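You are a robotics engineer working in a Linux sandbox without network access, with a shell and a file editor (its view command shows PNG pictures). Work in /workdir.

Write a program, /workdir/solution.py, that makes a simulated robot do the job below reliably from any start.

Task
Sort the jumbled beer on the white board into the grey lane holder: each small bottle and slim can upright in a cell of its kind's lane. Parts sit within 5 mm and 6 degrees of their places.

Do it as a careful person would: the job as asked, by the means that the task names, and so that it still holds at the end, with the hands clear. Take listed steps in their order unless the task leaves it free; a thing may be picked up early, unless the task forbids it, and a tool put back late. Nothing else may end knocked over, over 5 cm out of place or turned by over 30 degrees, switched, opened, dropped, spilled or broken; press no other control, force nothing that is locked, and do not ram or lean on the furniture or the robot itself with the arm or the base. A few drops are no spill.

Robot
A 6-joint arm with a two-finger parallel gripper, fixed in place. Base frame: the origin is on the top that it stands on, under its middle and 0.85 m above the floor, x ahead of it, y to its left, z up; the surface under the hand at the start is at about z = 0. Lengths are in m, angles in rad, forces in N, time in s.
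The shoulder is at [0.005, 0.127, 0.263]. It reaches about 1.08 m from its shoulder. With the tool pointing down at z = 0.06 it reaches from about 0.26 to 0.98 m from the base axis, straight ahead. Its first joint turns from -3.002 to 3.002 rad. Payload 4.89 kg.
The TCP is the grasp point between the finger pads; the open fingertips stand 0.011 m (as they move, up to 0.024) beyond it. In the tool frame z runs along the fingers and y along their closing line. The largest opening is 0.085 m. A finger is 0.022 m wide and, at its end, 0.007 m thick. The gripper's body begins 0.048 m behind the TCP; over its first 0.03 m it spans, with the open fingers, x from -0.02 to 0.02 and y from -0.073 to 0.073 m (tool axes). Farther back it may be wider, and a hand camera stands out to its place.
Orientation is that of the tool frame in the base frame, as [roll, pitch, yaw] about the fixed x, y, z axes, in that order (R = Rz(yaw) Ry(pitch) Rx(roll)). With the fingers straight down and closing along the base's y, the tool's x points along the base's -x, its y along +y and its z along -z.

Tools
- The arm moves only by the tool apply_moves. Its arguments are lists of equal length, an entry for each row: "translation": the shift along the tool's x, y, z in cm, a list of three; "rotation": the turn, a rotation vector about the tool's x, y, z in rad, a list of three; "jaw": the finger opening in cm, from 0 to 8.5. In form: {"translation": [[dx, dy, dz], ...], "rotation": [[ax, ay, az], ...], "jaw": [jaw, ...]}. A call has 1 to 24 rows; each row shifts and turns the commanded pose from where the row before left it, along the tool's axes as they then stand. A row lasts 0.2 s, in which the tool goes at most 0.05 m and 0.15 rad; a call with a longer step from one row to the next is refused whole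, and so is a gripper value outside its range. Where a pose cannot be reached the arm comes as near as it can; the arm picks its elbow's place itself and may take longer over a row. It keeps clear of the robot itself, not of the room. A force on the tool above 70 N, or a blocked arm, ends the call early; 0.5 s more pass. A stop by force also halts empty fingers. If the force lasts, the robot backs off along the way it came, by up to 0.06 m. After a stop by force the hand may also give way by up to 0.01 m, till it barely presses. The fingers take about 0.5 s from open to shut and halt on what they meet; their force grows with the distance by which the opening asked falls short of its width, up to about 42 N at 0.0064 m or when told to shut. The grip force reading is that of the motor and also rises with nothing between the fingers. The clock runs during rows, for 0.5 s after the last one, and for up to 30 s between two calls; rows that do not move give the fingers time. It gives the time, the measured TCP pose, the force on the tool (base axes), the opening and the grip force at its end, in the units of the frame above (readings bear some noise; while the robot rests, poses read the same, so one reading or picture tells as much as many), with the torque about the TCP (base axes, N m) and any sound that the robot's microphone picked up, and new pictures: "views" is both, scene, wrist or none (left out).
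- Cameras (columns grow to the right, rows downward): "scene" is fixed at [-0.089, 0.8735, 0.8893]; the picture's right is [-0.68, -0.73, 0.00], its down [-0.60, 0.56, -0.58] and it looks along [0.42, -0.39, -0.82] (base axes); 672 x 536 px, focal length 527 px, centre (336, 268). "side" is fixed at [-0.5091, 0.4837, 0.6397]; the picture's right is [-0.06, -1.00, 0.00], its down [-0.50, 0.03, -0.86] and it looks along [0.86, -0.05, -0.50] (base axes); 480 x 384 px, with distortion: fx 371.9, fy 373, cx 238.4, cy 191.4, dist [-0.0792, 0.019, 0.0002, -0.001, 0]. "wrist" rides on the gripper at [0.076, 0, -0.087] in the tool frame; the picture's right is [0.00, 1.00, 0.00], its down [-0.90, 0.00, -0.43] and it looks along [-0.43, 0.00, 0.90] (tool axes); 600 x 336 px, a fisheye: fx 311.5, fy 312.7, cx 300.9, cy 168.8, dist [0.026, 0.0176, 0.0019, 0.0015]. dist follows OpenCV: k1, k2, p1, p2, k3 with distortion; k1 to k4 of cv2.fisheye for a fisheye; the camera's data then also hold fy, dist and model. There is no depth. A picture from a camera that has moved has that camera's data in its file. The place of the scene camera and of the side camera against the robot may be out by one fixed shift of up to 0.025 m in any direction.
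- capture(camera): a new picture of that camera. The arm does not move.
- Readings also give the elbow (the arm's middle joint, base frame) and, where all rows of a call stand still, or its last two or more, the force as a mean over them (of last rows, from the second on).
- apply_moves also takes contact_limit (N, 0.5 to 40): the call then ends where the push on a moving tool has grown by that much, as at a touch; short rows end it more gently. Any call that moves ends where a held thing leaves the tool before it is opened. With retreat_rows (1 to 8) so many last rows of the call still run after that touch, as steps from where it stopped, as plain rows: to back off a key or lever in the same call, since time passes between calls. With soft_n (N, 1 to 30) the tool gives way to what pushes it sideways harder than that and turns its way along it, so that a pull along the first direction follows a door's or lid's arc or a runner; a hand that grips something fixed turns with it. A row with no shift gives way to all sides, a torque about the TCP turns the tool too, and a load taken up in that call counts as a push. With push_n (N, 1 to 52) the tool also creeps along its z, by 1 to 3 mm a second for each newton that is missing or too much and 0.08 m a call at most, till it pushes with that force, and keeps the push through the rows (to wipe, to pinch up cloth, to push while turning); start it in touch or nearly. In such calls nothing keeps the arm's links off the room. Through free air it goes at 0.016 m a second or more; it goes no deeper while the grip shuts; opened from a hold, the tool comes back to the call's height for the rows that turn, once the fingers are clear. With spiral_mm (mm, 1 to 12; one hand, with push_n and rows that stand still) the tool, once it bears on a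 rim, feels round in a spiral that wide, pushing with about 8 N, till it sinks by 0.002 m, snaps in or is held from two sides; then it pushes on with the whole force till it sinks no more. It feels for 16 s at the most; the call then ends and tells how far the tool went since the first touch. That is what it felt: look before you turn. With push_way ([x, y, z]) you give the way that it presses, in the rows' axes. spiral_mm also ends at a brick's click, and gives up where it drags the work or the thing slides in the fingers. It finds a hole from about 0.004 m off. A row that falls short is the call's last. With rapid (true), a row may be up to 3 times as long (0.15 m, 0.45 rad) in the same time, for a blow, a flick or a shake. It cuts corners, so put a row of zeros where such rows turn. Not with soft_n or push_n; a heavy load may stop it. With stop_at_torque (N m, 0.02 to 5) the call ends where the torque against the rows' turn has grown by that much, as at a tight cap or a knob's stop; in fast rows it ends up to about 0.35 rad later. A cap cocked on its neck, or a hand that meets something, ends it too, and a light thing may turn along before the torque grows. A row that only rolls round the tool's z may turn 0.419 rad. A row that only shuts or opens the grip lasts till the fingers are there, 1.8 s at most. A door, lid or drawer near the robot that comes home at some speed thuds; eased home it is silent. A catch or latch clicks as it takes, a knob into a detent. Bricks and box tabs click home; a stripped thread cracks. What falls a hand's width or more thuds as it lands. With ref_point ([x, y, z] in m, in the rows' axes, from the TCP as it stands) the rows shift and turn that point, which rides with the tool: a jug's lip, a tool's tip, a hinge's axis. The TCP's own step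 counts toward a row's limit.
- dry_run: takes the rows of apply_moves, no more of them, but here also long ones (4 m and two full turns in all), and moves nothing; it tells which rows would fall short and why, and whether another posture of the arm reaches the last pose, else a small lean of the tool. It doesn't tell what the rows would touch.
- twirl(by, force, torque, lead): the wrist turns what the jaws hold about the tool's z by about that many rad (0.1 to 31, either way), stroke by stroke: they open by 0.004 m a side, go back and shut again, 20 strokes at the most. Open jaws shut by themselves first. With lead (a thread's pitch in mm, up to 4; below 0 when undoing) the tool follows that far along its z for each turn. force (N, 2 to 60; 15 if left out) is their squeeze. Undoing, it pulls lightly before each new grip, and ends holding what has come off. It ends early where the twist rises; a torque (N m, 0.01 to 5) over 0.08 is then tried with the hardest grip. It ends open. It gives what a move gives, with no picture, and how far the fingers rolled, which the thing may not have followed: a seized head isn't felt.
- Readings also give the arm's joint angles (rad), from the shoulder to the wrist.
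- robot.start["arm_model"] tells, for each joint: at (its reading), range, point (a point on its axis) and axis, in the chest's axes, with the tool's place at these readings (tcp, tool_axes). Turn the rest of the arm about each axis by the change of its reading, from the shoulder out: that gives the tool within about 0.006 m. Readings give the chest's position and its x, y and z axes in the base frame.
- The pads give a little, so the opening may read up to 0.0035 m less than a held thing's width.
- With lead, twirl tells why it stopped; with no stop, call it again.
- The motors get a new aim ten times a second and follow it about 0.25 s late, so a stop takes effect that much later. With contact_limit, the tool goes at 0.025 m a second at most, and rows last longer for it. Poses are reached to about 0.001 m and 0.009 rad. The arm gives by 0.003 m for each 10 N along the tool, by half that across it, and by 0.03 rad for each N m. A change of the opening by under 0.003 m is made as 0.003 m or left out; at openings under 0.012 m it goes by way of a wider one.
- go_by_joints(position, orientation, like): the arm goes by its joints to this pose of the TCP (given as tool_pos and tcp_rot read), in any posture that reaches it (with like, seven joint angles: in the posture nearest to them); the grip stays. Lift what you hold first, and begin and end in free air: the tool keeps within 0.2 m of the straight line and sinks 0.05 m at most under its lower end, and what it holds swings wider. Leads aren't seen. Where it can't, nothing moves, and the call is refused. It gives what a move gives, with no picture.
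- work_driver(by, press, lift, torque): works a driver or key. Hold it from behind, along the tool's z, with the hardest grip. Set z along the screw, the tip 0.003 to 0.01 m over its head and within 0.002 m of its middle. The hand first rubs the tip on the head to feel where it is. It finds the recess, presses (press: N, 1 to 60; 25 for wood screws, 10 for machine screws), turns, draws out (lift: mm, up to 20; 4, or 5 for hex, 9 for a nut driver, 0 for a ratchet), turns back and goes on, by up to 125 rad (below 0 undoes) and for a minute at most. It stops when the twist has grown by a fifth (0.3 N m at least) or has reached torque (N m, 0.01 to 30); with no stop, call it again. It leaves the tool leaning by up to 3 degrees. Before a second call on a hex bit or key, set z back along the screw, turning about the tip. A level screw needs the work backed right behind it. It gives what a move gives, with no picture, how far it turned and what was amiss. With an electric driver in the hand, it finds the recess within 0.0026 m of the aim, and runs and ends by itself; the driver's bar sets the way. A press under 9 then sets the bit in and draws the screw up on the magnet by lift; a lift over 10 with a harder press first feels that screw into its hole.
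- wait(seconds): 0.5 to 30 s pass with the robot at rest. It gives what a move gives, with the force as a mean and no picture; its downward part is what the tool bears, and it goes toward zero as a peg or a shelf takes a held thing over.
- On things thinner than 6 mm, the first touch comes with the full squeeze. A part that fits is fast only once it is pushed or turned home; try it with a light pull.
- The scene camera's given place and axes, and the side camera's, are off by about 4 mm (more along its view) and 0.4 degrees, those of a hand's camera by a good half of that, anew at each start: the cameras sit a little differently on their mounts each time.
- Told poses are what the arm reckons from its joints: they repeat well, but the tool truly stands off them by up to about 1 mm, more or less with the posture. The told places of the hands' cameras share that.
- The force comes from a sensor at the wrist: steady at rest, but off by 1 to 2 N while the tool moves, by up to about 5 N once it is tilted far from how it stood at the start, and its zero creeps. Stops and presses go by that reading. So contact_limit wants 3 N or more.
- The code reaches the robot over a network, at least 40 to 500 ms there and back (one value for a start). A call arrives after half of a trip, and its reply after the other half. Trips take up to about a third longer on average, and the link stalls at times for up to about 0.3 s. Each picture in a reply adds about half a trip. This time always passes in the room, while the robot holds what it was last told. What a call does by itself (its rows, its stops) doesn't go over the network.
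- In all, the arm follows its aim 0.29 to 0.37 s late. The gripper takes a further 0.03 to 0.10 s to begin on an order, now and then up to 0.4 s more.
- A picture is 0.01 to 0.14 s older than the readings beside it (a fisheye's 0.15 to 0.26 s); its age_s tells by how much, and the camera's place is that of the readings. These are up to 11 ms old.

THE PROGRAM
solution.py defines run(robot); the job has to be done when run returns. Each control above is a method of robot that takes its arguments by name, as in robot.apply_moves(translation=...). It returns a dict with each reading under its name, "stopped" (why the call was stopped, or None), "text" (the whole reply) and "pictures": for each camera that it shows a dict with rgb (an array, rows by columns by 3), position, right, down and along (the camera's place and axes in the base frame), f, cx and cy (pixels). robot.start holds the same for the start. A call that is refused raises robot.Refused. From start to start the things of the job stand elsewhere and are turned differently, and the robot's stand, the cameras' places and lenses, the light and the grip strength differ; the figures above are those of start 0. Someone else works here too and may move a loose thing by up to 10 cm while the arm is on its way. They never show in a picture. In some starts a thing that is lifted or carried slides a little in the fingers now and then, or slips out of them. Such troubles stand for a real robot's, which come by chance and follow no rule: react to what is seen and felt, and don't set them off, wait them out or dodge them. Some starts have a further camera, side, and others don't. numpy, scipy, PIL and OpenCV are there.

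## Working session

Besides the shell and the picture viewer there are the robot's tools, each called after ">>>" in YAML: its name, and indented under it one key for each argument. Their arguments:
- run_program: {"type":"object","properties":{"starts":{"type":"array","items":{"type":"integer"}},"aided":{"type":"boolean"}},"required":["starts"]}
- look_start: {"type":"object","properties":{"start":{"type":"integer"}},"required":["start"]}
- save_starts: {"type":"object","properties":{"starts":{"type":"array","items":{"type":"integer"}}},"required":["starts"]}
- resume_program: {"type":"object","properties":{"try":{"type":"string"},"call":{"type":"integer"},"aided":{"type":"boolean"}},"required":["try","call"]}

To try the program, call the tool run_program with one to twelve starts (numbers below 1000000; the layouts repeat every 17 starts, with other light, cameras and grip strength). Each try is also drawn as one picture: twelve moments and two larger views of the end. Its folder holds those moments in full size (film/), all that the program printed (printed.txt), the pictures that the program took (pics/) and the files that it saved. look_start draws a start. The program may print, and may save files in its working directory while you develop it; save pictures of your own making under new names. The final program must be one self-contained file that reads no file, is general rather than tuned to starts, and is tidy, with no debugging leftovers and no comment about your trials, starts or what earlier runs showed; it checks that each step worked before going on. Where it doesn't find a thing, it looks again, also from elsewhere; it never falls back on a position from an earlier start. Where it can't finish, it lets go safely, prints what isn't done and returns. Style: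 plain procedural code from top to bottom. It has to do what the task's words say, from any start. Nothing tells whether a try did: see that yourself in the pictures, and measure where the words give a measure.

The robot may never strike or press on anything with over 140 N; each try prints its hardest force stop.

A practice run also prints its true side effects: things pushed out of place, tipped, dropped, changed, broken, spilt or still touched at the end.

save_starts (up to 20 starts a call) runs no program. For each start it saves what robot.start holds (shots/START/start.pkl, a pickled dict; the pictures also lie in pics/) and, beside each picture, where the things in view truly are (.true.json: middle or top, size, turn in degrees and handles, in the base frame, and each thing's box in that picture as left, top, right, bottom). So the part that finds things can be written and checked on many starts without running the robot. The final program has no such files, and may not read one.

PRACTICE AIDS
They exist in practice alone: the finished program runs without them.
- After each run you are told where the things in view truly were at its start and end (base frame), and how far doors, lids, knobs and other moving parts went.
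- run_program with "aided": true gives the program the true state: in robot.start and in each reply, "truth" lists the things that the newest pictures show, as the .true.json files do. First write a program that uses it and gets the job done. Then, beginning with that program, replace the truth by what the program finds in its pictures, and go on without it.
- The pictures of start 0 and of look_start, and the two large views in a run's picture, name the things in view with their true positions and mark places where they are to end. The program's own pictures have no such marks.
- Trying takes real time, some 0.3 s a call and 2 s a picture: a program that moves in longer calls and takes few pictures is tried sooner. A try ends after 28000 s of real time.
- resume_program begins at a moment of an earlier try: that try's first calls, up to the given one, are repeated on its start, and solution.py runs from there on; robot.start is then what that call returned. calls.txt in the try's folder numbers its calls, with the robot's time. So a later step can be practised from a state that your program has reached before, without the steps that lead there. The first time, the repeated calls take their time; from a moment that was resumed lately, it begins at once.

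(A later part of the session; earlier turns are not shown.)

View /tmp/m1.png

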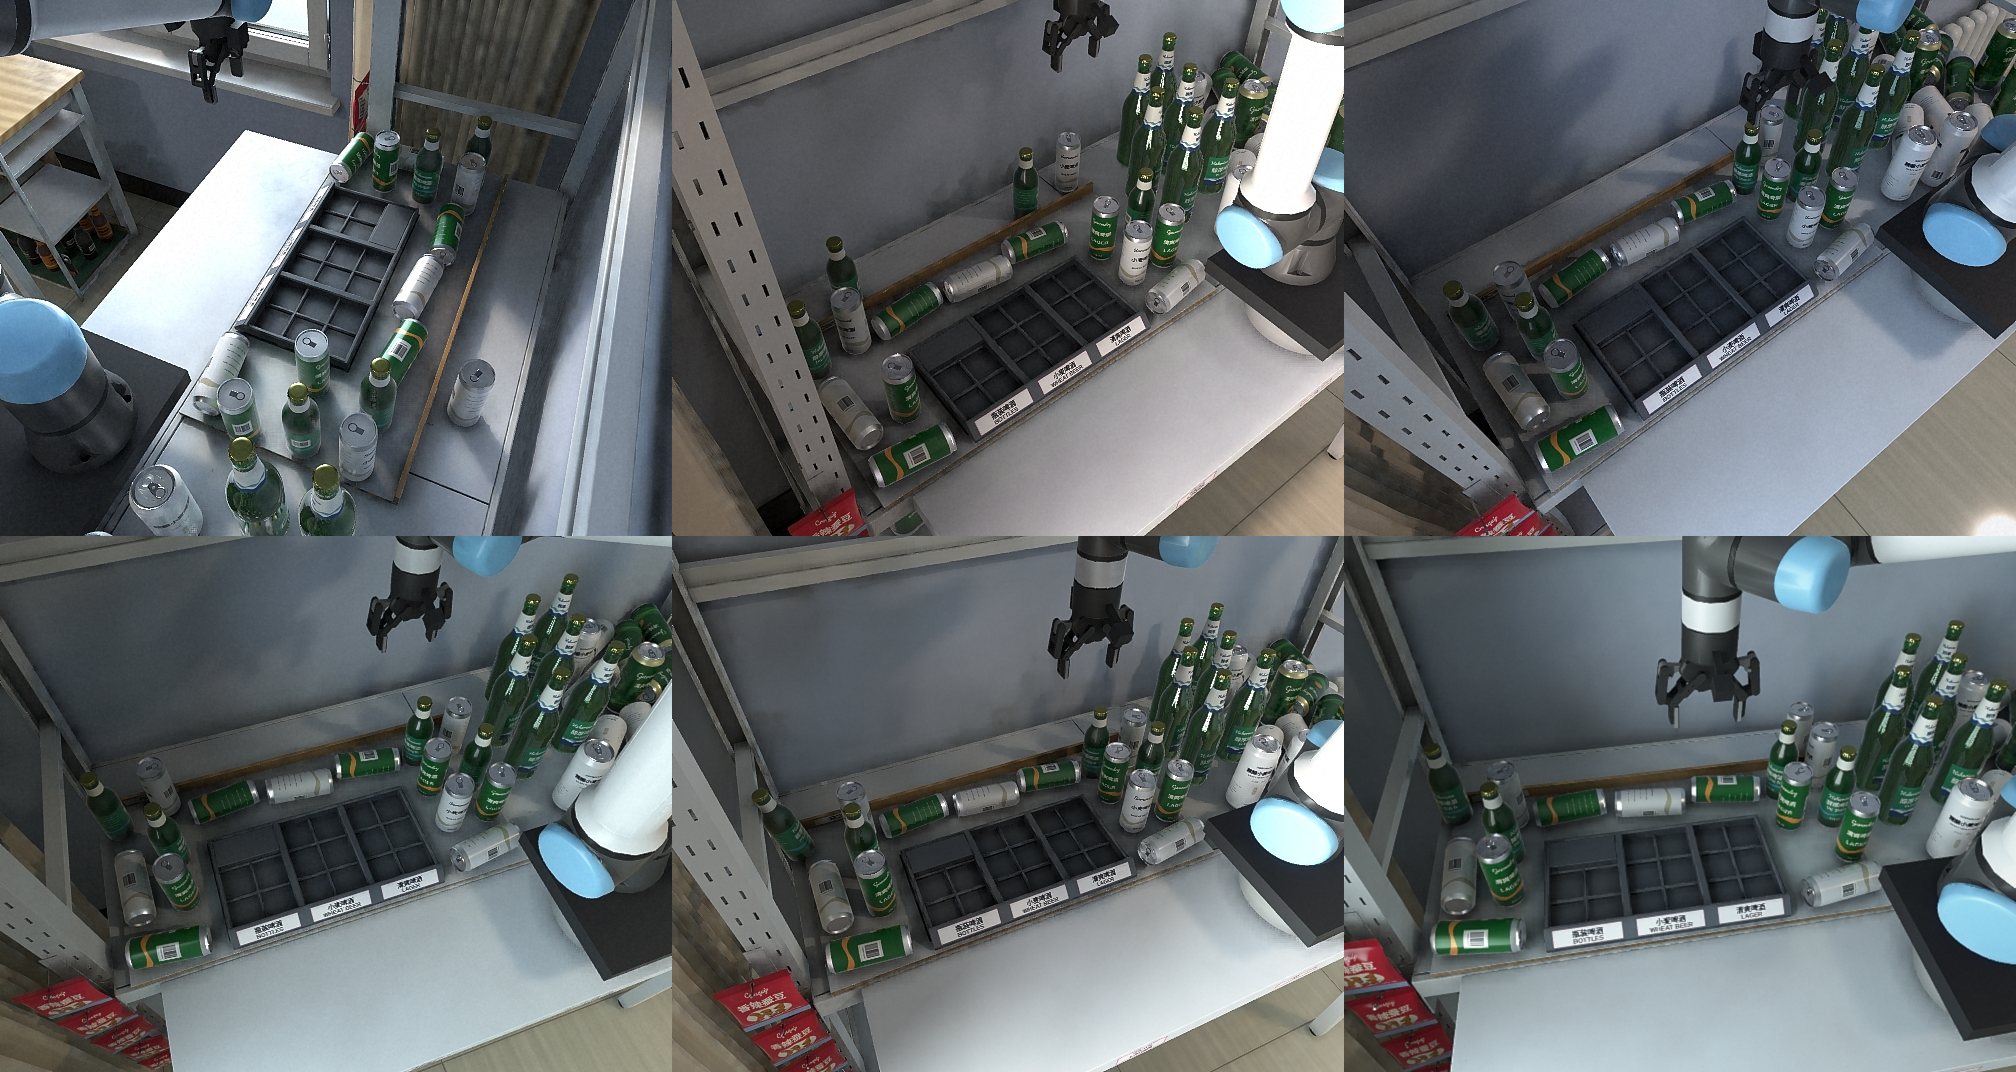

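View /tmp/m2.png

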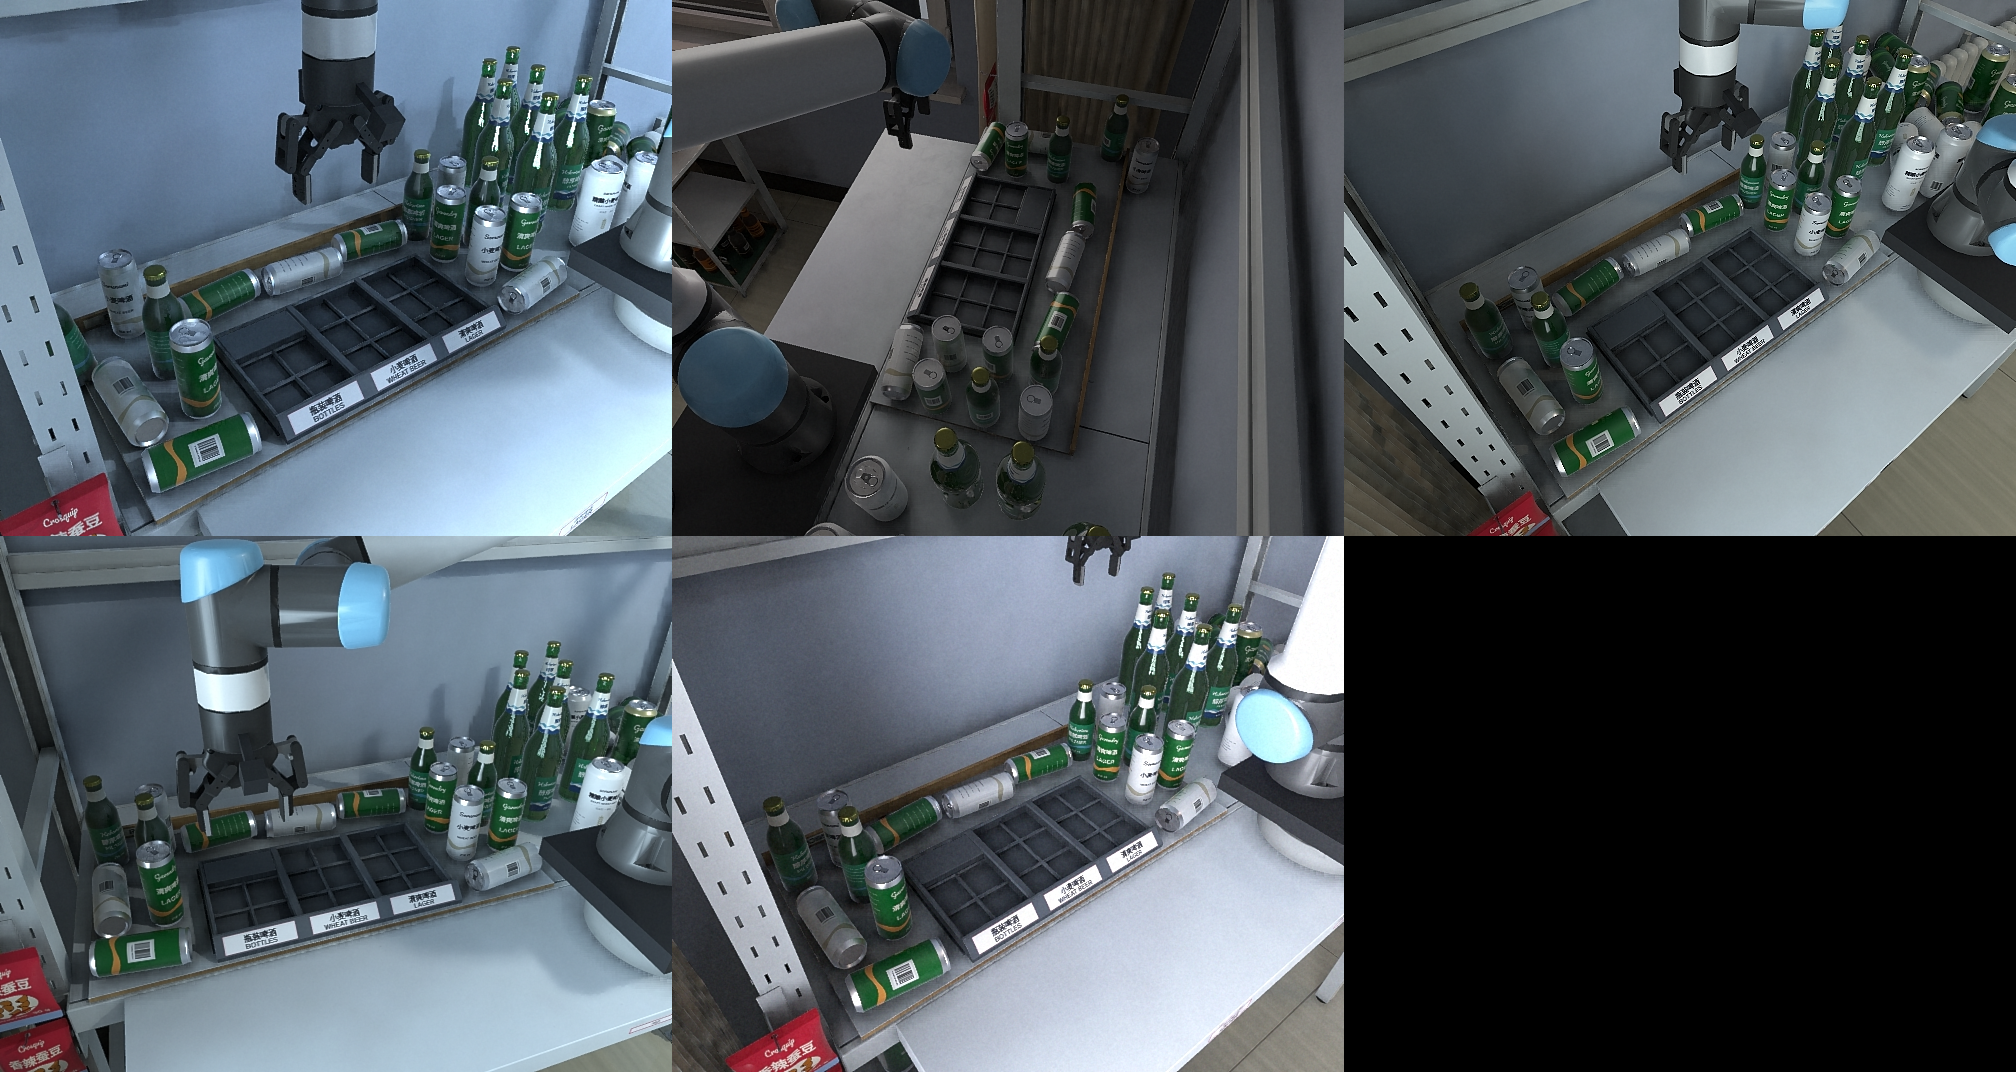

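```bash
mkdir -p /workdir/dev; cd /workdir; cat > dev/basic.py <<'EOF'
import numpy as np, pickle, time
from scipy.spatial.transform import Rotation as Rot
S={}
def note(r):
    S['r']=r; S['p']=np.array(r['tool_pos']); S['R']=Rot.from_euler('xyz',r['tcp_rot']).as_matrix(); return r
def down(yaw,tilt=0.0):
    return Rot.from_euler('z',yaw).as_matrix()@np.diag([-1.,1,-1])@Rot.from_euler('y',tilt).as_matrix()
def move(robot,p,R,jaw=8.5,step=0.04,turn=0.13,views='none',**kw):
    p=np.array(p,float)
    while True:
        p0,R0=S['p'],S['R']
        rv=Rot.from_matrix(R0.T@R).as_rotvec()
        n=max(1,int(np.ceil(max(np.linalg.norm(p-p0)/step,np.linalg.norm(rv)/turn))))
        T=[];Q=[];Rc=R0
        for i in range(min(n,24)):
            T.append(list(Rc.T@(p-p0)/n*100)); Q.append(list(rv/n)); Rc=Rc@Rot.from_rotvec(rv/n).as_matrix()
        r=note(robot.apply_moves(translation=T,rotation=Q,jaw=[jaw]*len(T),views=views if n<=24 else 'none',**kw))
        if n<=24 or r['stopped']: return r
def err(p,R):
    return np.round((S['p']-p)*1000,1), np.round(Rot.from_matrix(S['R']@R.T).as_rotvec(),4)
EOF
cat dev/basic.py > solution.py; cat >> solution.py <<'EOF'
def run(robot):
    note(robot.start)
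    out=[]
    def shot(p,yaw,tilt,scene=False):
        R=down(yaw,tilt)
        r=move(robot,p,R)
        print(p,yaw,tilt,err(np.array(p),R),r['stopped'],r['time_s'],r['joint angles'],r['ft_force'])
        r=robot.capture(camera='wrist')
        if not out: print({k:v for k,v in r.items() if k!='pictures'})
        out.append(r)
        if scene: out.append(robot.capture(camera='scene'))
    shot([0.32,0.45,0.36],0,0.3)
    shot([0.32,0.25,0.36],0,0.3)
    shot([0.32,0.70,0.36],0,0.3)
    shot([0.42,0.70,0.30],0,0.0)
    shot([0.42,0.45,0.30],0,0.0)
    shot([0.42,0.22,0.33],0,0.0)
    shot([0.33,0.48,0.20],0,0.2)
    shot([0.30,0.60,0.10],0,0.0)
    shot([0.30,0.48,0.10],0,0.0)
    shot([0.30,0.36,0.10],0,0.0,True)
    shot([0.27,0.48,0.25],0,0.0)
    shot([0.27,0.48,0.25],1.57,0.0,True)
    shot([0.30,0.65,0.30],1.57,-0.5)
    shot([0.27,0.48,0.25],3.0,0.0,True)
    shot([0.27,0.48,0.12],3.0,0.0)
    shot([0.27,0.48,0.25],1.57,0.0)
    shot([0.27,0.48,0.25],0,0.0)
    shot([0.27,0.48,0.25],-1.57,0.0,True)
    shot([0.35,0.30,0.36],-1.57,0.0)
    shot([0.35,0.30,0.36],0,-0.4)
    pickle.dump(out,open('shots.pkl','wb'))
EOF
```

```text
(no output)
```

>>> run_program:
  starts: [14]
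  aided: true

```text
start 14: the program ran to its end; ended at 56 s after 44 calls; force stops 0; side effects: none; picture: runs/003_start14/film.png
truly, at the start (base frame, m): small pilsner bottle middle [0.436, 0.207, 0.097], turned -150.0 degrees; small pilsner bottle middle [0.346, 0.127, 0.097], turned -103.0 degrees; small pilsner bottle middle [0.439, 0.82, 0.097], turned -56.0 degrees; small pilsner bottle middle [0.354, 0.741, 0.097], turned -9.0 degrees; slim wheat can middle [0.442, 0.735, 0.076], turned -150.0 degrees; slim wheat can middle [0.259, 0.21, 0.076], turned -103.0 degrees; slim wheat can middle [0.424, 0.472, 0.035], turned 174.0 degrees; slim wheat can middle [0.174, 0.175, 0.035], turned -172.0 degrees; slim wheat can middle [0.302, 0.82, 0.035], turned 93.0 degrees; slim wheat can middle [0.436, 0.125, 0.076], turned 85.0 degrees; slim lager can middle [0.349, 0.212, 0.076], turned -150.0 degrees; slim lager can middle [0.256, 0.126, 0.076], turned -103.0 degrees; slim lager can middle [0.262, 0.738, 0.076], turned -56.0 degrees; slim lager can middle [0.436, 0.627, 0.035], turned 6.0 degrees; slim lager can middle [0.436, 0.32, 0.035], turned -9.0 degrees; slim lager can middle [0.172, 0.777, 0.035], turned 173.0 degrees
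truly, at the end (base frame, m): small pilsner bottle middle [0.436, 0.207, 0.097], turned -150.0 degrees; small pilsner bottle middle [0.346, 0.127, 0.097], turned -103.0 degrees; small pilsner bottle middle [0.439, 0.82, 0.097], turned -56.0 degrees; small pilsner bottle middle [0.354, 0.741, 0.097], turned -9.0 degrees; slim wheat can middle [0.442, 0.735, 0.076], turned -150.0 degrees; slim wheat can middle [0.259, 0.21, 0.076], turned -103.0 degrees; slim wheat can middle [0.424, 0.472, 0.035], turned 174.0 degrees; slim wheat can middle [0.174, 0.175, 0.035], turned -172.0 degrees; slim wheat can middle [0.302, 0.82, 0.035], turned 93.0 degrees; slim wheat can middle [0.436, 0.125, 0.076], turned 85.0 degrees; slim lager can middle [0.349, 0.212, 0.076], turned -150.0 degrees; slim lager can middle [0.256, 0.126, 0.076], turned -103.0 degrees; slim lager can middle [0.262, 0.738, 0.076], turned -56.0 degrees; slim lager can middle [0.436, 0.627, 0.035], turned 6.0 degrees; slim lager can middle [0.436, 0.32, 0.035], turned -9.0 degrees; slim lager can middle [0.172, 0.777, 0.035], turned 173.0 degrees
.714, 1.941, 1.569, 0.663] [0.1, 0.2, -0.2]
[0.42, 0.22, 0.33] 0 0.0 (array([1. , 0.2, 0.7]), array([0.0016, 0.    , 0.0056])) None 14.3 [0.225, -0.18, 0.0, 2.032, 1.852, 1.569, 0.22] [0.3, -0.1, -0.3]
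[0.33, 0.48, 0.2] 0 0.2 (array([ 0.4, -0.3, -0.7]), array([-0.0065, -0.005 , -0.0003])) None 17.1 [0.754, 0.321, 0.0, 1.829, 2.002, 1.442, 0.745] [0.2, -0.7, -1.0]
[0.3, 0.6, 0.1] 0 0.0 (array([0.2, 1. , 0.1]), array([-0.0016,  0.005 , -0.0016])) None 19.1 [0.981, 0.62, 0.0, 1.7, 2.314, 1.566, 0.983] [0.1, 0.0, 0.0]
[0.3, 0.48, 0.1] 0 0.0 (array([ 0.3, -0.4, -0.5]), array([ 0.0036, -0.002 , -0.0016])) None 21.1 [0.853, 0.428, 0.0, 2.049, 2.48, 1.569, 0.855] [-0.4, 0.2, -0.6]
[0.3, 0.36, 0.1] 0 0.0 (array([-0.2,  0. ,  0.4]), array([ 0.0036, -0.002 , -0.0016])) None 23.1 [0.668, 0.246, 0.0, 2.34, 2.588, 1.569, 0.67] [-0.3, 0.5, -0.2]
[0.27, 0.48, 0.25] 0 0.0 (array([ 0.2,  0.1, -1.1]), array([ 0.0006, -0.002 , -0.0016])) None 25.6 [0.901, 0.154, 0.0, 1.93, 2.084, 1.573, 0.902] [0.3, -0.4, -0.6]
[0.27, 0.48, 0.25] 1.57 0.0 (array([0.2, 0.1, 0.7]), array([-0.005 ,  0.0016,  0.0066])) None 29.4 [0.901, 0.154, 0.0, 1.922, 2.072, 1.573, -0.675] [-0.1, -0.2, 0.0]
[0.3, 0.65, 0.3] 1.57 -0.5 (array([ 0.3, -0.2,  0.5]), array([-0.002 , -0.0005, -0.0007])) None 31.9 [0.918, 0.328, 0.0, 1.754, 2.489, 1.278, -0.59] [-0.6, 1.2, -1.5]
[0.27, 0.48, 0.25] 3.0 0.0 (array([-0.1,  0.5, -0.9]), array([ 0.0036, -0.0005, -0.0014])) None 35.5 [0.899, 0.152, 0.0, 1.932, 2.087, 1.569, -2.1] [0.3, 0.2, -0.2]
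[0.27, 0.48, 0.12] 3.0 0.0 (array([-0.5, -0.1,  0.2]), array([-0.0013,  0.0022, -0.0014])) None 37.8 [0.901, 0.365, 0.0, 2.068, 2.431, 1.569, -2.098] [0.3, 0.1, 0.0]
[0.27, 0.48, 0.25] 1.57 0.0 (array([-0.4,  0.2, -0.3]), array([ 0.003 , -0.0016,  0.0056])) None 41.2 [0.901, 0.15, 0.0, 1.93, 2.086, 1.571, -0.675] [0.0, 0.1, -0.6]
[0.27, 0.48, 0.25] 0 0.0 (array([-0.3,  0.2,  0.2]), array([-0.0016,  0.004 , -0.0016])) None 45.0 [0.901, 0.152, 0.0, 1.925, 2.075, 1.569, 0.901] [0.0, 0.1, -0.4]
[0.27, 0.48, 0.25] -1.57 0.0 (array([-0.3,  0.2, -0.1]), array([ 0.002 ,  0.0036, -0.0006])) None 49.0 [0.899, 0.152, 0.0, 1.929, 2.08, 1.567, 2.47] [0.1, -0.1, -0.3]
[0.35, 0.3, 0.36] -1.57 0.0 (array([-0.2,  0.4,  0.3]), array([-0.    ,  0.0016,  0.0004])) None 51.7 [0.476, -0.211, 0.0, 1.976, 1.765, 1.569, 2.046] [0.4, 0.2, -0.3]
[0.35, 0.3, 0.36] 0 -0.4 (array([-0.3,  0.6,  0.6]), array([-0.0033, -0.007 ,  0.0022])) None 55.5 [0.614, -0.328, 0.0, 2.197, 2.208, 1.803, 0.572] [0.4, 1.2, 1.5]
```

```bash
cd /workdir/runs/003_start14; ls . pics film; head -c 2500 printed.txt; echo; head -20 calls.txt
```

```text
.:
calls.txt
film
film.png
pics
printed.txt
shots.pkl
solution.py

film:
00_0s.png
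01_7s.png
02_14s.png
03_24s.png
04_29s.png
05_30s.png
06_36s.png
07_36s.png
08_41s.png
09_50s.png
10_56s.png
11_56s.png

pics:
000_scene.json
000_scene.png
000_side.json
000_side.png
000_wrist.json
000_wrist.png
002_wrist.json
002_wrist.png
004_wrist.json
004_wrist.png
007_wrist.json
007_wrist.png
009_wrist.json
009_wrist.png
011_wrist.json
011_wrist.png
014_wrist.json
014_wrist.png
016_wrist.json
016_wrist.png
018_wrist.json
018_wrist.png
021_wrist.json
021_wrist.png
023_wrist.json
023_wrist.png
024_scene.json
024_scene.png
026_wrist.json
026_wrist.png
029_wrist.json
029_wrist.png
030_scene.json
030_scene.png
032_wrist.json
032_wrist.png
035_wrist.json
035_wrist.png
036_scene.json
036_scene.png
038_wrist.json
038_wrist.png
041_wrist.json
041_wrist.png
043_wrist.json
043_wrist.png
046_wrist.json
046_wrist.png
047_scene.json
047_scene.png
049_wrist.json
049_wrist.png
052_wrist.json
052_wrist.png
[0.32, 0.45, 0.36] 0 0.3 (array([0.1, 0.2, 0.2]), array([0.0004, 0.004 , 0.0015])) None 1.4 [0.693, 0.143, 0.0, 1.606, 1.511, 1.379, 0.668] [-0.3, -1.2, -2.3]
{'stopped': None, 'text': 'taken', 'taken': '', 'truth': [{'name': 'small pilsner bottle', 'centre': [0.436, 0.207, 0.097], 'size': [0.055, 0.055, 0.175], 'yaw': -150.0, 'tilt': 0, 'foot_top_z': [0.009, 0.184]}, {'name': 'small pilsner bottle', 'centre': [0.346, 0.127, 0.097], 'size': [0.055, 0.055, 0.175], 'yaw': -103.0, 'tilt': 0, 'foot_top_z': [0.009, 0.184]}, {'name': 'small pilsner bottle', 'centre': [0.439, 0.82, 0.097], 'size': [0.055, 0.055, 0.175], 'yaw': -56.0, 'tilt': 0, 'foot_top_z': [0.009, 0.184]}, {'name': 'small pilsner bottle', 'centre': [0.354, 0.741, 0.097], 'size': [0.055, 0.055, 0.175], 'yaw': -9.0, 'tilt': 0, 'foot_top_z': [0.009, 0.184]}, {'name': 'slim wheat can', 'centre': [0.442, 0.735, 0.076], 'size':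 [0.053, 0.053, 0.134], 'yaw': -150.0, 'tilt': 0, 'foot_top_z': [0.009, 0.143]}, {'name': 'slim wheat can', 'centre': [0.259, 0.21, 0.076], 'size': [0.053, 0.053, 0.134], 'yaw': -103.0, 'tilt': 0, 'foot_top_z': [0.009, 0.143]}, {'name': 'slim wheat can', 'centre': [0.424, 0.472, 0.035], 'size': [0.053, 0.053, 0.134], 'yaw': 174.0, 'tilt': 90, 'foot_top_z': [-0.002, 0.073]}, {'name': 'slim wheat can', 'centre': [0.174, 0.175, 0.035], 'size': [0.053, 0.053, 0.134], 'yaw': -172.0, 'tilt': 90, 'foot_top_z': [0.006, 0.065]}, {'name': 'slim wheat can', 'centre': [0.302, 0.82, 0.035], 'size': [0.053, 0.053, 0.134], 'yaw': 93.0, 'tilt': 90, 'foot_top_z': [-0.002, 0.073]}, {'name': 'slim wheat can', 'centre': [0.436, 0.125, 0.076], 'size': [0.053, 0.053, 0.134], 'yaw': 85.0, 'tilt': 0, 'foot_top_z': [0.009, 0.143]}, {'name': 'slim lager can', 'centre': [0.349, 0.212, 0.076], 'size': [0.053, 0.053, 0.134], 'yaw': -150.0, 'tilt': 0, 'foot_top_z': [0.009, 0.143]}, {'name': 'slim lager can', 'centre': [0.256, 0.126, 0.076], 'size': [0.053, 0.053, 0.134], 'yaw': -103.0, 'tilt': 0, 'foot_top_z': [0.009, 0.143]}, {'name': 'slim lager can', 'centre': [0.262, 0.738, 0.076], 'size': [0.053, 0.053, 0.134], 'yaw': -56.0, 'tilt': 0, 'foot_top_z': [0.009, 0.143]}, {'name': 'slim lager can', 'centre': [0.436, 0.627, 0.035], 'size': [0.053, 0.053, 0.134], 'yaw': 6.0, 'tilt': 90, 'foot_top_z': [0.006, 0.065]}, {'name': 'slim lager can', 'centre': [0.436, 0.32, 0.035], 'size': [0.053, 0.053, 0.134], 'yaw': -9.0, 'tilt': 90, 'foot_top_z': [-0.002, 0.073]}, {'name': 'slim lager can', 'centre': [0.172, 0.77
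1 1.4 s apply_moves
2 1.6 s capture
3 3.8 s apply_moves
4 4.1 s capture
5 7.5 s apply_moves
6 7.7 s capture
7 9.3 s apply_moves
8 9.5 s capture
9 11.9 s apply_moves
10 12.1 s capture
11 14.3 s apply_moves
12 14.5 s capture
13 17.1 s apply_moves
14 17.3 s capture
15 19.1 s apply_moves
16 19.3 s capture
17 21.1 s apply_moves
18 21.3 s capture
19 23.1 s apply_moves
20 23.3 s capture
```

View /workdir/runs/003_start14/film.png

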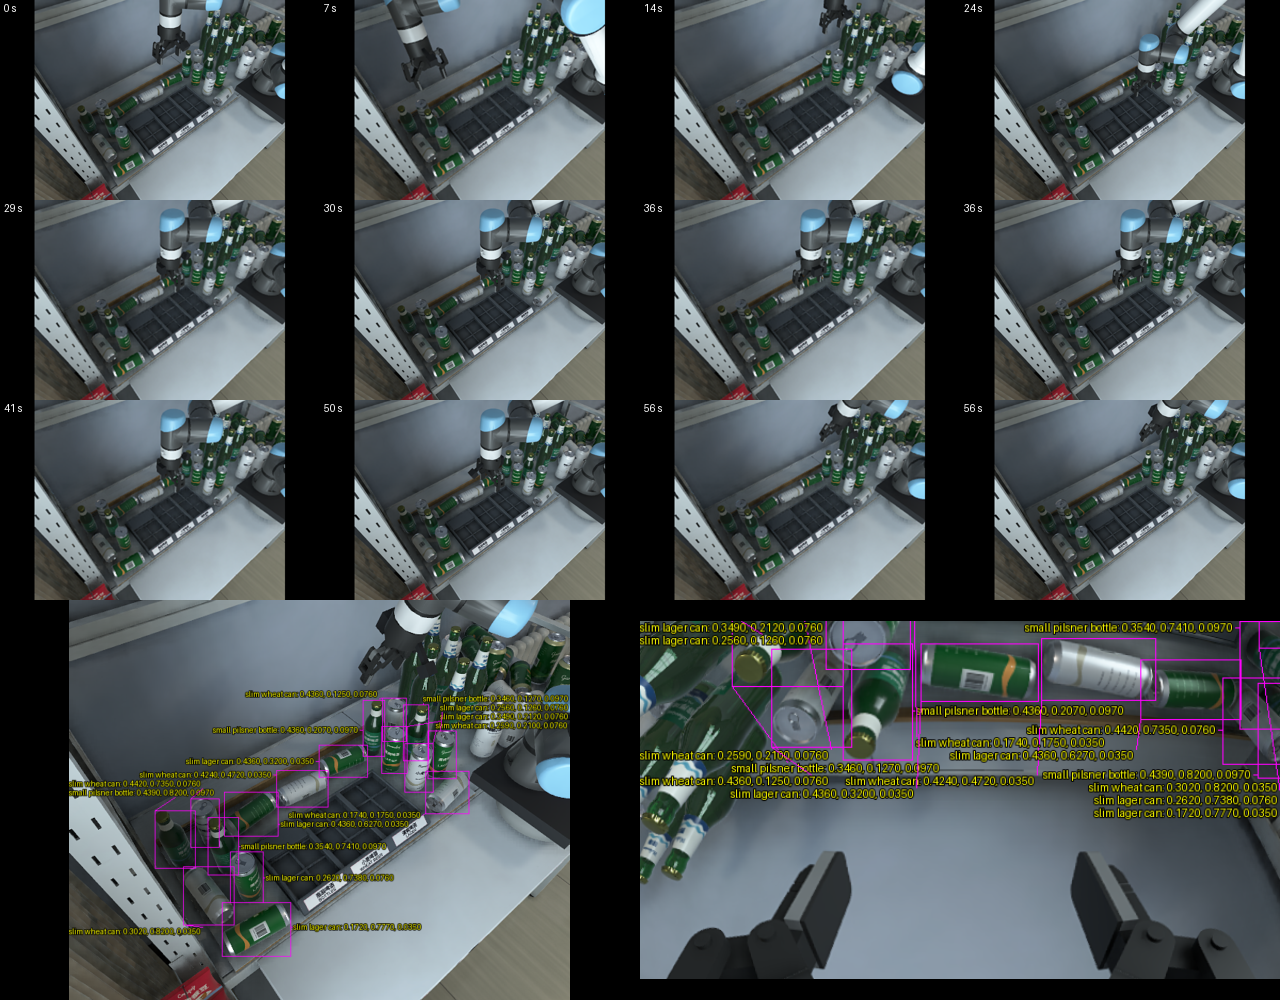

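```bash
cd /workdir; cat > dev/mont.py <<'EOF'
import sys,cv2,numpy as np,os
def mont(files,out,cols=3,scale=1.0,gain=1.0):
    ims=[]
    for f in files:
        im=cv2.imread(f) if isinstance(f,str) else f
        im=cv2.resize(im,None,fx=scale,fy=scale,interpolation=cv2.INTER_CUBIC if scale>1 else cv2.INTER_AREA)
        im=np.clip(im.astype(float)*gain,0,255).astype(np.uint8)
        if isinstance(f,str): cv2.putText(im,os.path.basename(f),(4,14),0,0.5,(0,255,255),1)
        ims.append(im)
    h=max(i.shape[0] for i in ims); w=max(i.shape[1] for i in ims)
    rows=(len(ims)+cols-1)//cols
    M=np.zeros((rows*h,cols*w,3),np.uint8)
    for k,i in enumerate(ims): M[k//cols*h:k//cols*h+i.shape[0],k%cols*w:k%cols*w+i.shape[1]]=i
    cv2.imwrite(out,M)
if __name__=='__main__':
    mont(sys.argv[4:],sys.argv[1],int(sys.argv[2]),float(sys.argv[3]))
EOF
f=(runs/003_start14/pics/*wrist.png); python3 dev/mont.py /tmp/a.png 3 1 ${f[@]:1:12}; python3 dev/mont.py /tmp/b.png 3 1 ${f[@]:13:9}
```

```text
(no output)
```

View /tmp/a.png

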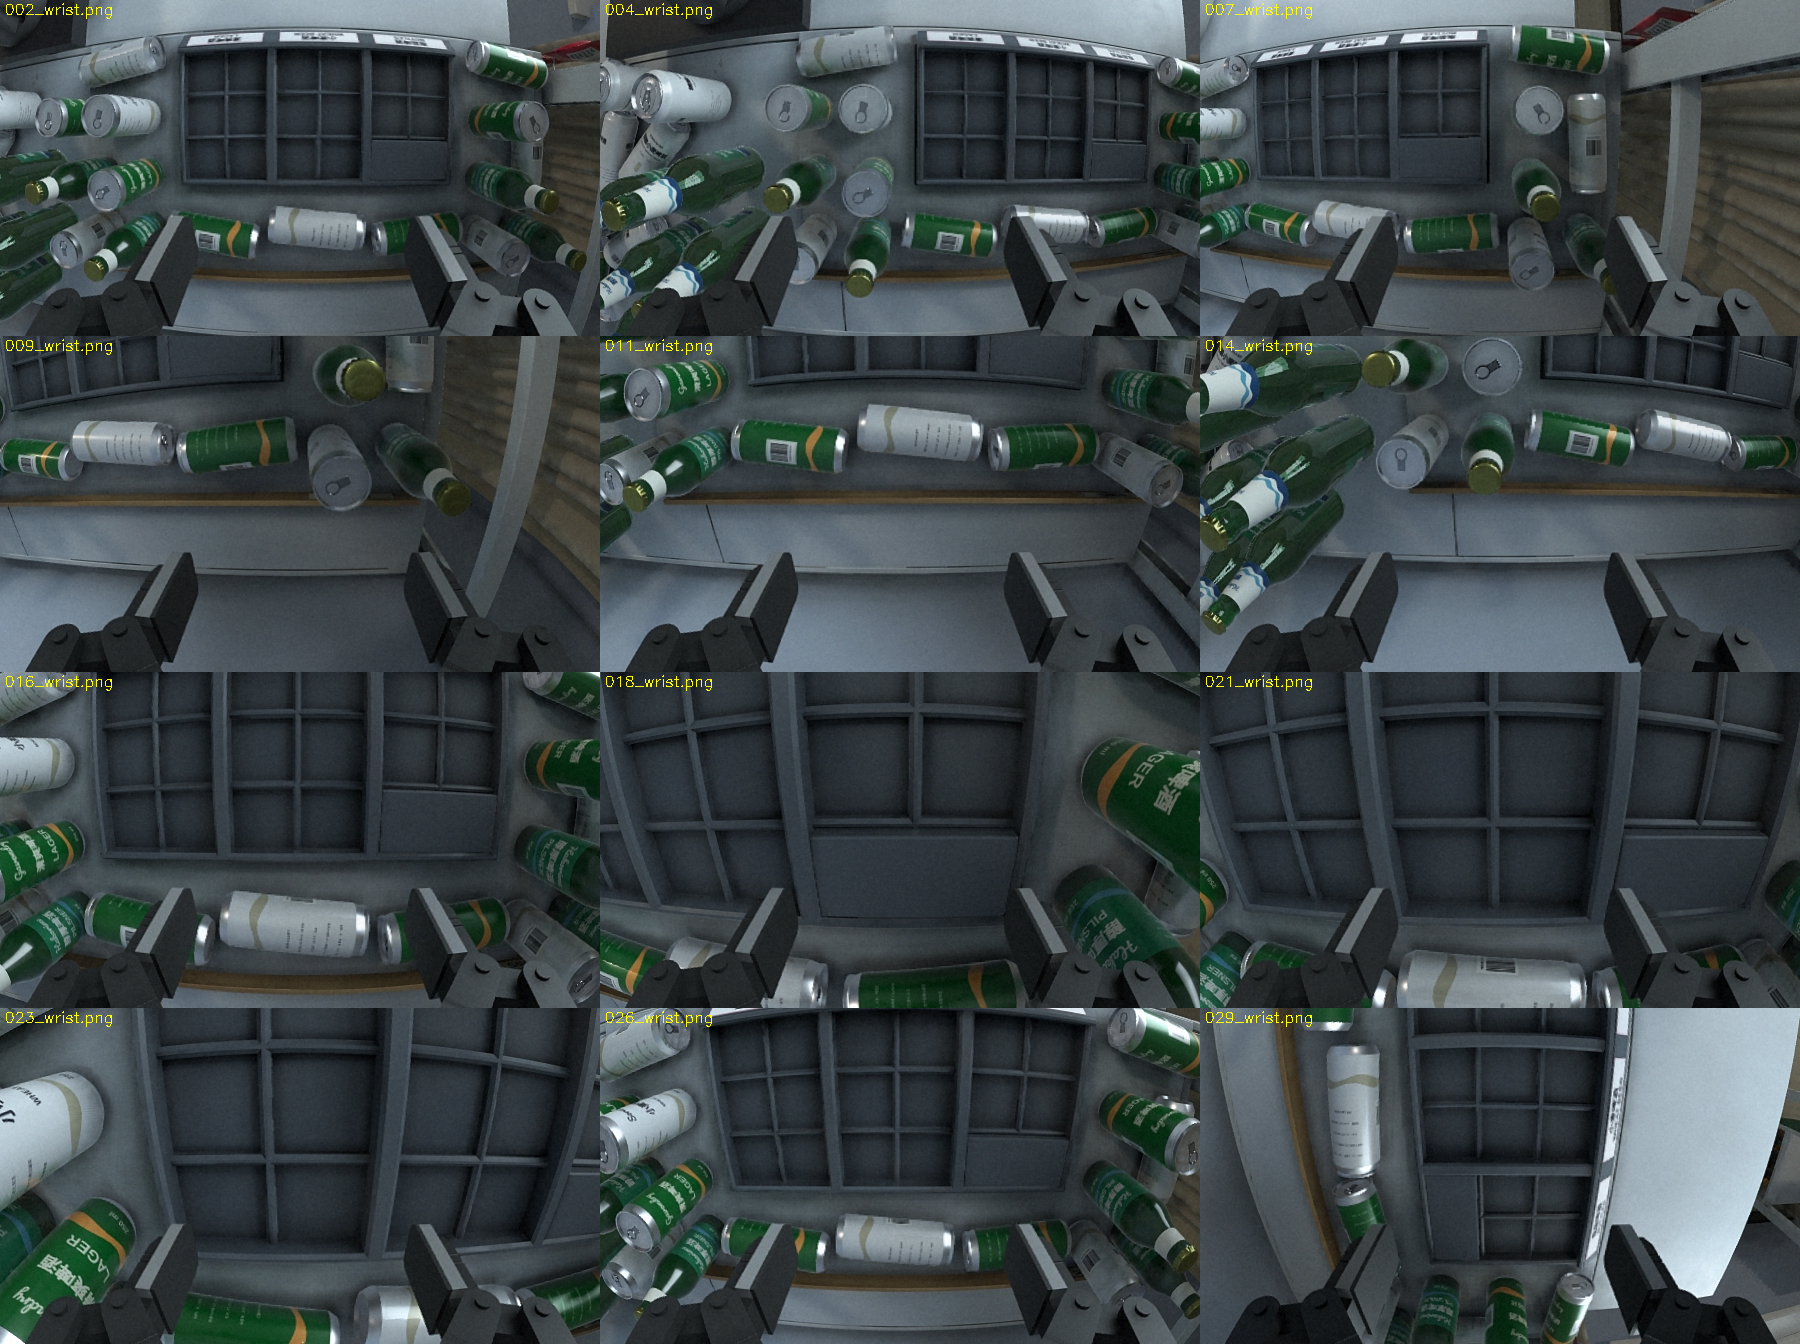

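View /tmp/b.png

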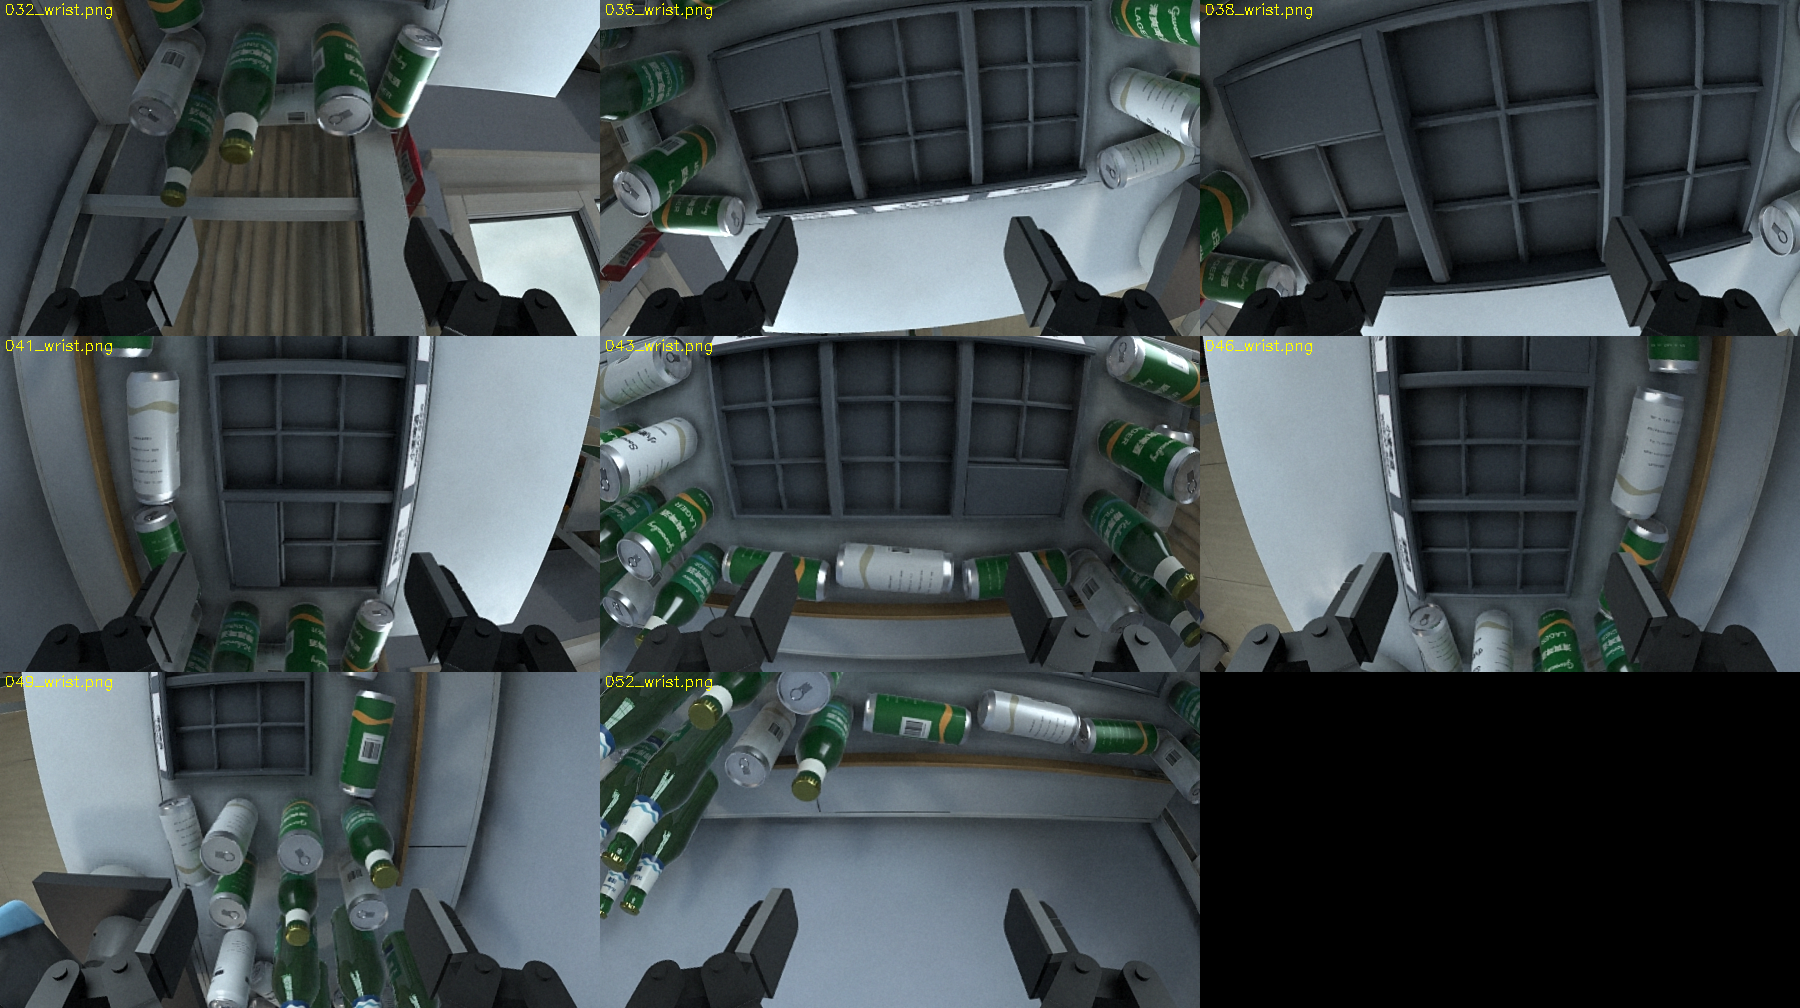

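```bash
cd /workdir; cat > dev/cam.py <<'EOF'
import numpy as np, cv2, json, glob, pickle
from scipy.spatial.transform import Rotation as Rot
from scipy.optimize import least_squares
def load(path):
    c=json.load(open(path.replace('.png','.json'))); c['rgb']=cv2.imread(path)[:,:,::-1].copy(); c['name']=path
    for k in ('position','right','down','along'): c[k]=np.array(c[k],float)
    return c
def frame(c,m=None):
    R=np.stack([c['right'],c['down'],c['along']],1); u,_,vt=np.linalg.svd(R); R=u@vt; p=c['position']
    if m is not None:
        p=p+R@m[:3]; R=R@Rot.from_rotvec(m[3:6]).as_matrix()
    return p,R
def proj(c,X,m=None):
    p,R=frame(c,m); q=(np.asarray(X,float)-p)@R
    fy=c.get('fy',c['f'])
    if c.get('model')=='fisheye':
        r=np.hypot(q[...,0],q[...,1])+1e-12; t=np.arctan2(r,q[...,2]); k=c['dist']; t2=t*t
        s=t*(1+t2*(k[0]+t2*(k[1]+t2*(k[2]+t2*k[3]))))/r
        return np.stack([c['cx']+c['f']*s*q[...,0],c['cy']+fy*s*q[...,1]],-1)
    x=q[...,0]/q[...,2]; y=q[...,1]/q[...,2]
    if 'dist' in c:
        k=c['dist']; r2=x*x+y*y; d=1+r2*(k[0]+r2*(k[1]+r2*k[4])); x,y=x*d+2*k[2]*x*y+k[3]*(r2+2*x*x),y*d+k[2]*(r2+2*y*y)+2*k[3]*x*y
    return np.stack([c['cx']+c['f']*x,c['cy']+fy*y],-1)
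def ray(c,uv,m=None):
    p,R=frame(c,m); uv=np.asarray(uv,float)
    x=(uv[...,0]-c['cx'])/c['f']; y=(uv[...,1]-c['cy'])/c.get('fy',c['f'])
    if c.get('model')=='fisheye':
        d=np.hypot(x,y)+1e-12; t=d.copy(); k=c['dist']
        for _ in range(12):
            t2=t*t; t=d/(1+t2*(k[0]+t2*(k[1]+t2*(k[2]+t2*k[3]))))
        v=np.stack([x/d*np.sin(t),y/d*np.sin(t),np.cos(t)],-1)
    else:
        v=np.stack([x,y,np.ones_like(x)],-1); v/=np.linalg.norm(v,axis=-1,keepdims=True)
    return p,v@R.T
def tri(obs,m=None):
    A=np.zeros((3,3));b=np.zeros(3)
    for c,uv in obs:
        p,d=ray(c,uv,m if c.get('model')=='fisheye' else None); P=np.eye(3)-np.outer(d,d); A+=P; b+=P@p
    X=np.linalg.solve(A,b)
    return X,[np.round(proj(c,X,m if c.get('model')=='fisheye' else None)-uv,1) for c,uv in obs]
def ortho(c,z,box,res,m=None):
    xs=np.arange(box[1],box[0],-res); ys=np.arange(box[3],box[2],-res)
    X=np.stack(np.broadcast_arrays(xs[:,None],ys[None],z),-1)
    uv=proj(c,X,m).astype(np.float32)
    return cv2.remap(c['rgb'],uv[...,0],uv[...,1],cv2.INTER_CUBIC)
EOF
cat > /tmp/t.py <<'EOF'
import sys; sys.path.insert(0,'/workdir/dev')
from cam import *; from mont import mont
D='/workdir/runs/003_start14/pics/'
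mont([D+'021_wrist.png',D+'038_wrist.png'],'/tmp/a.png',1,2.5,2.2)
EOF
python3 /tmp/t.py
```

```text
(no output)
```

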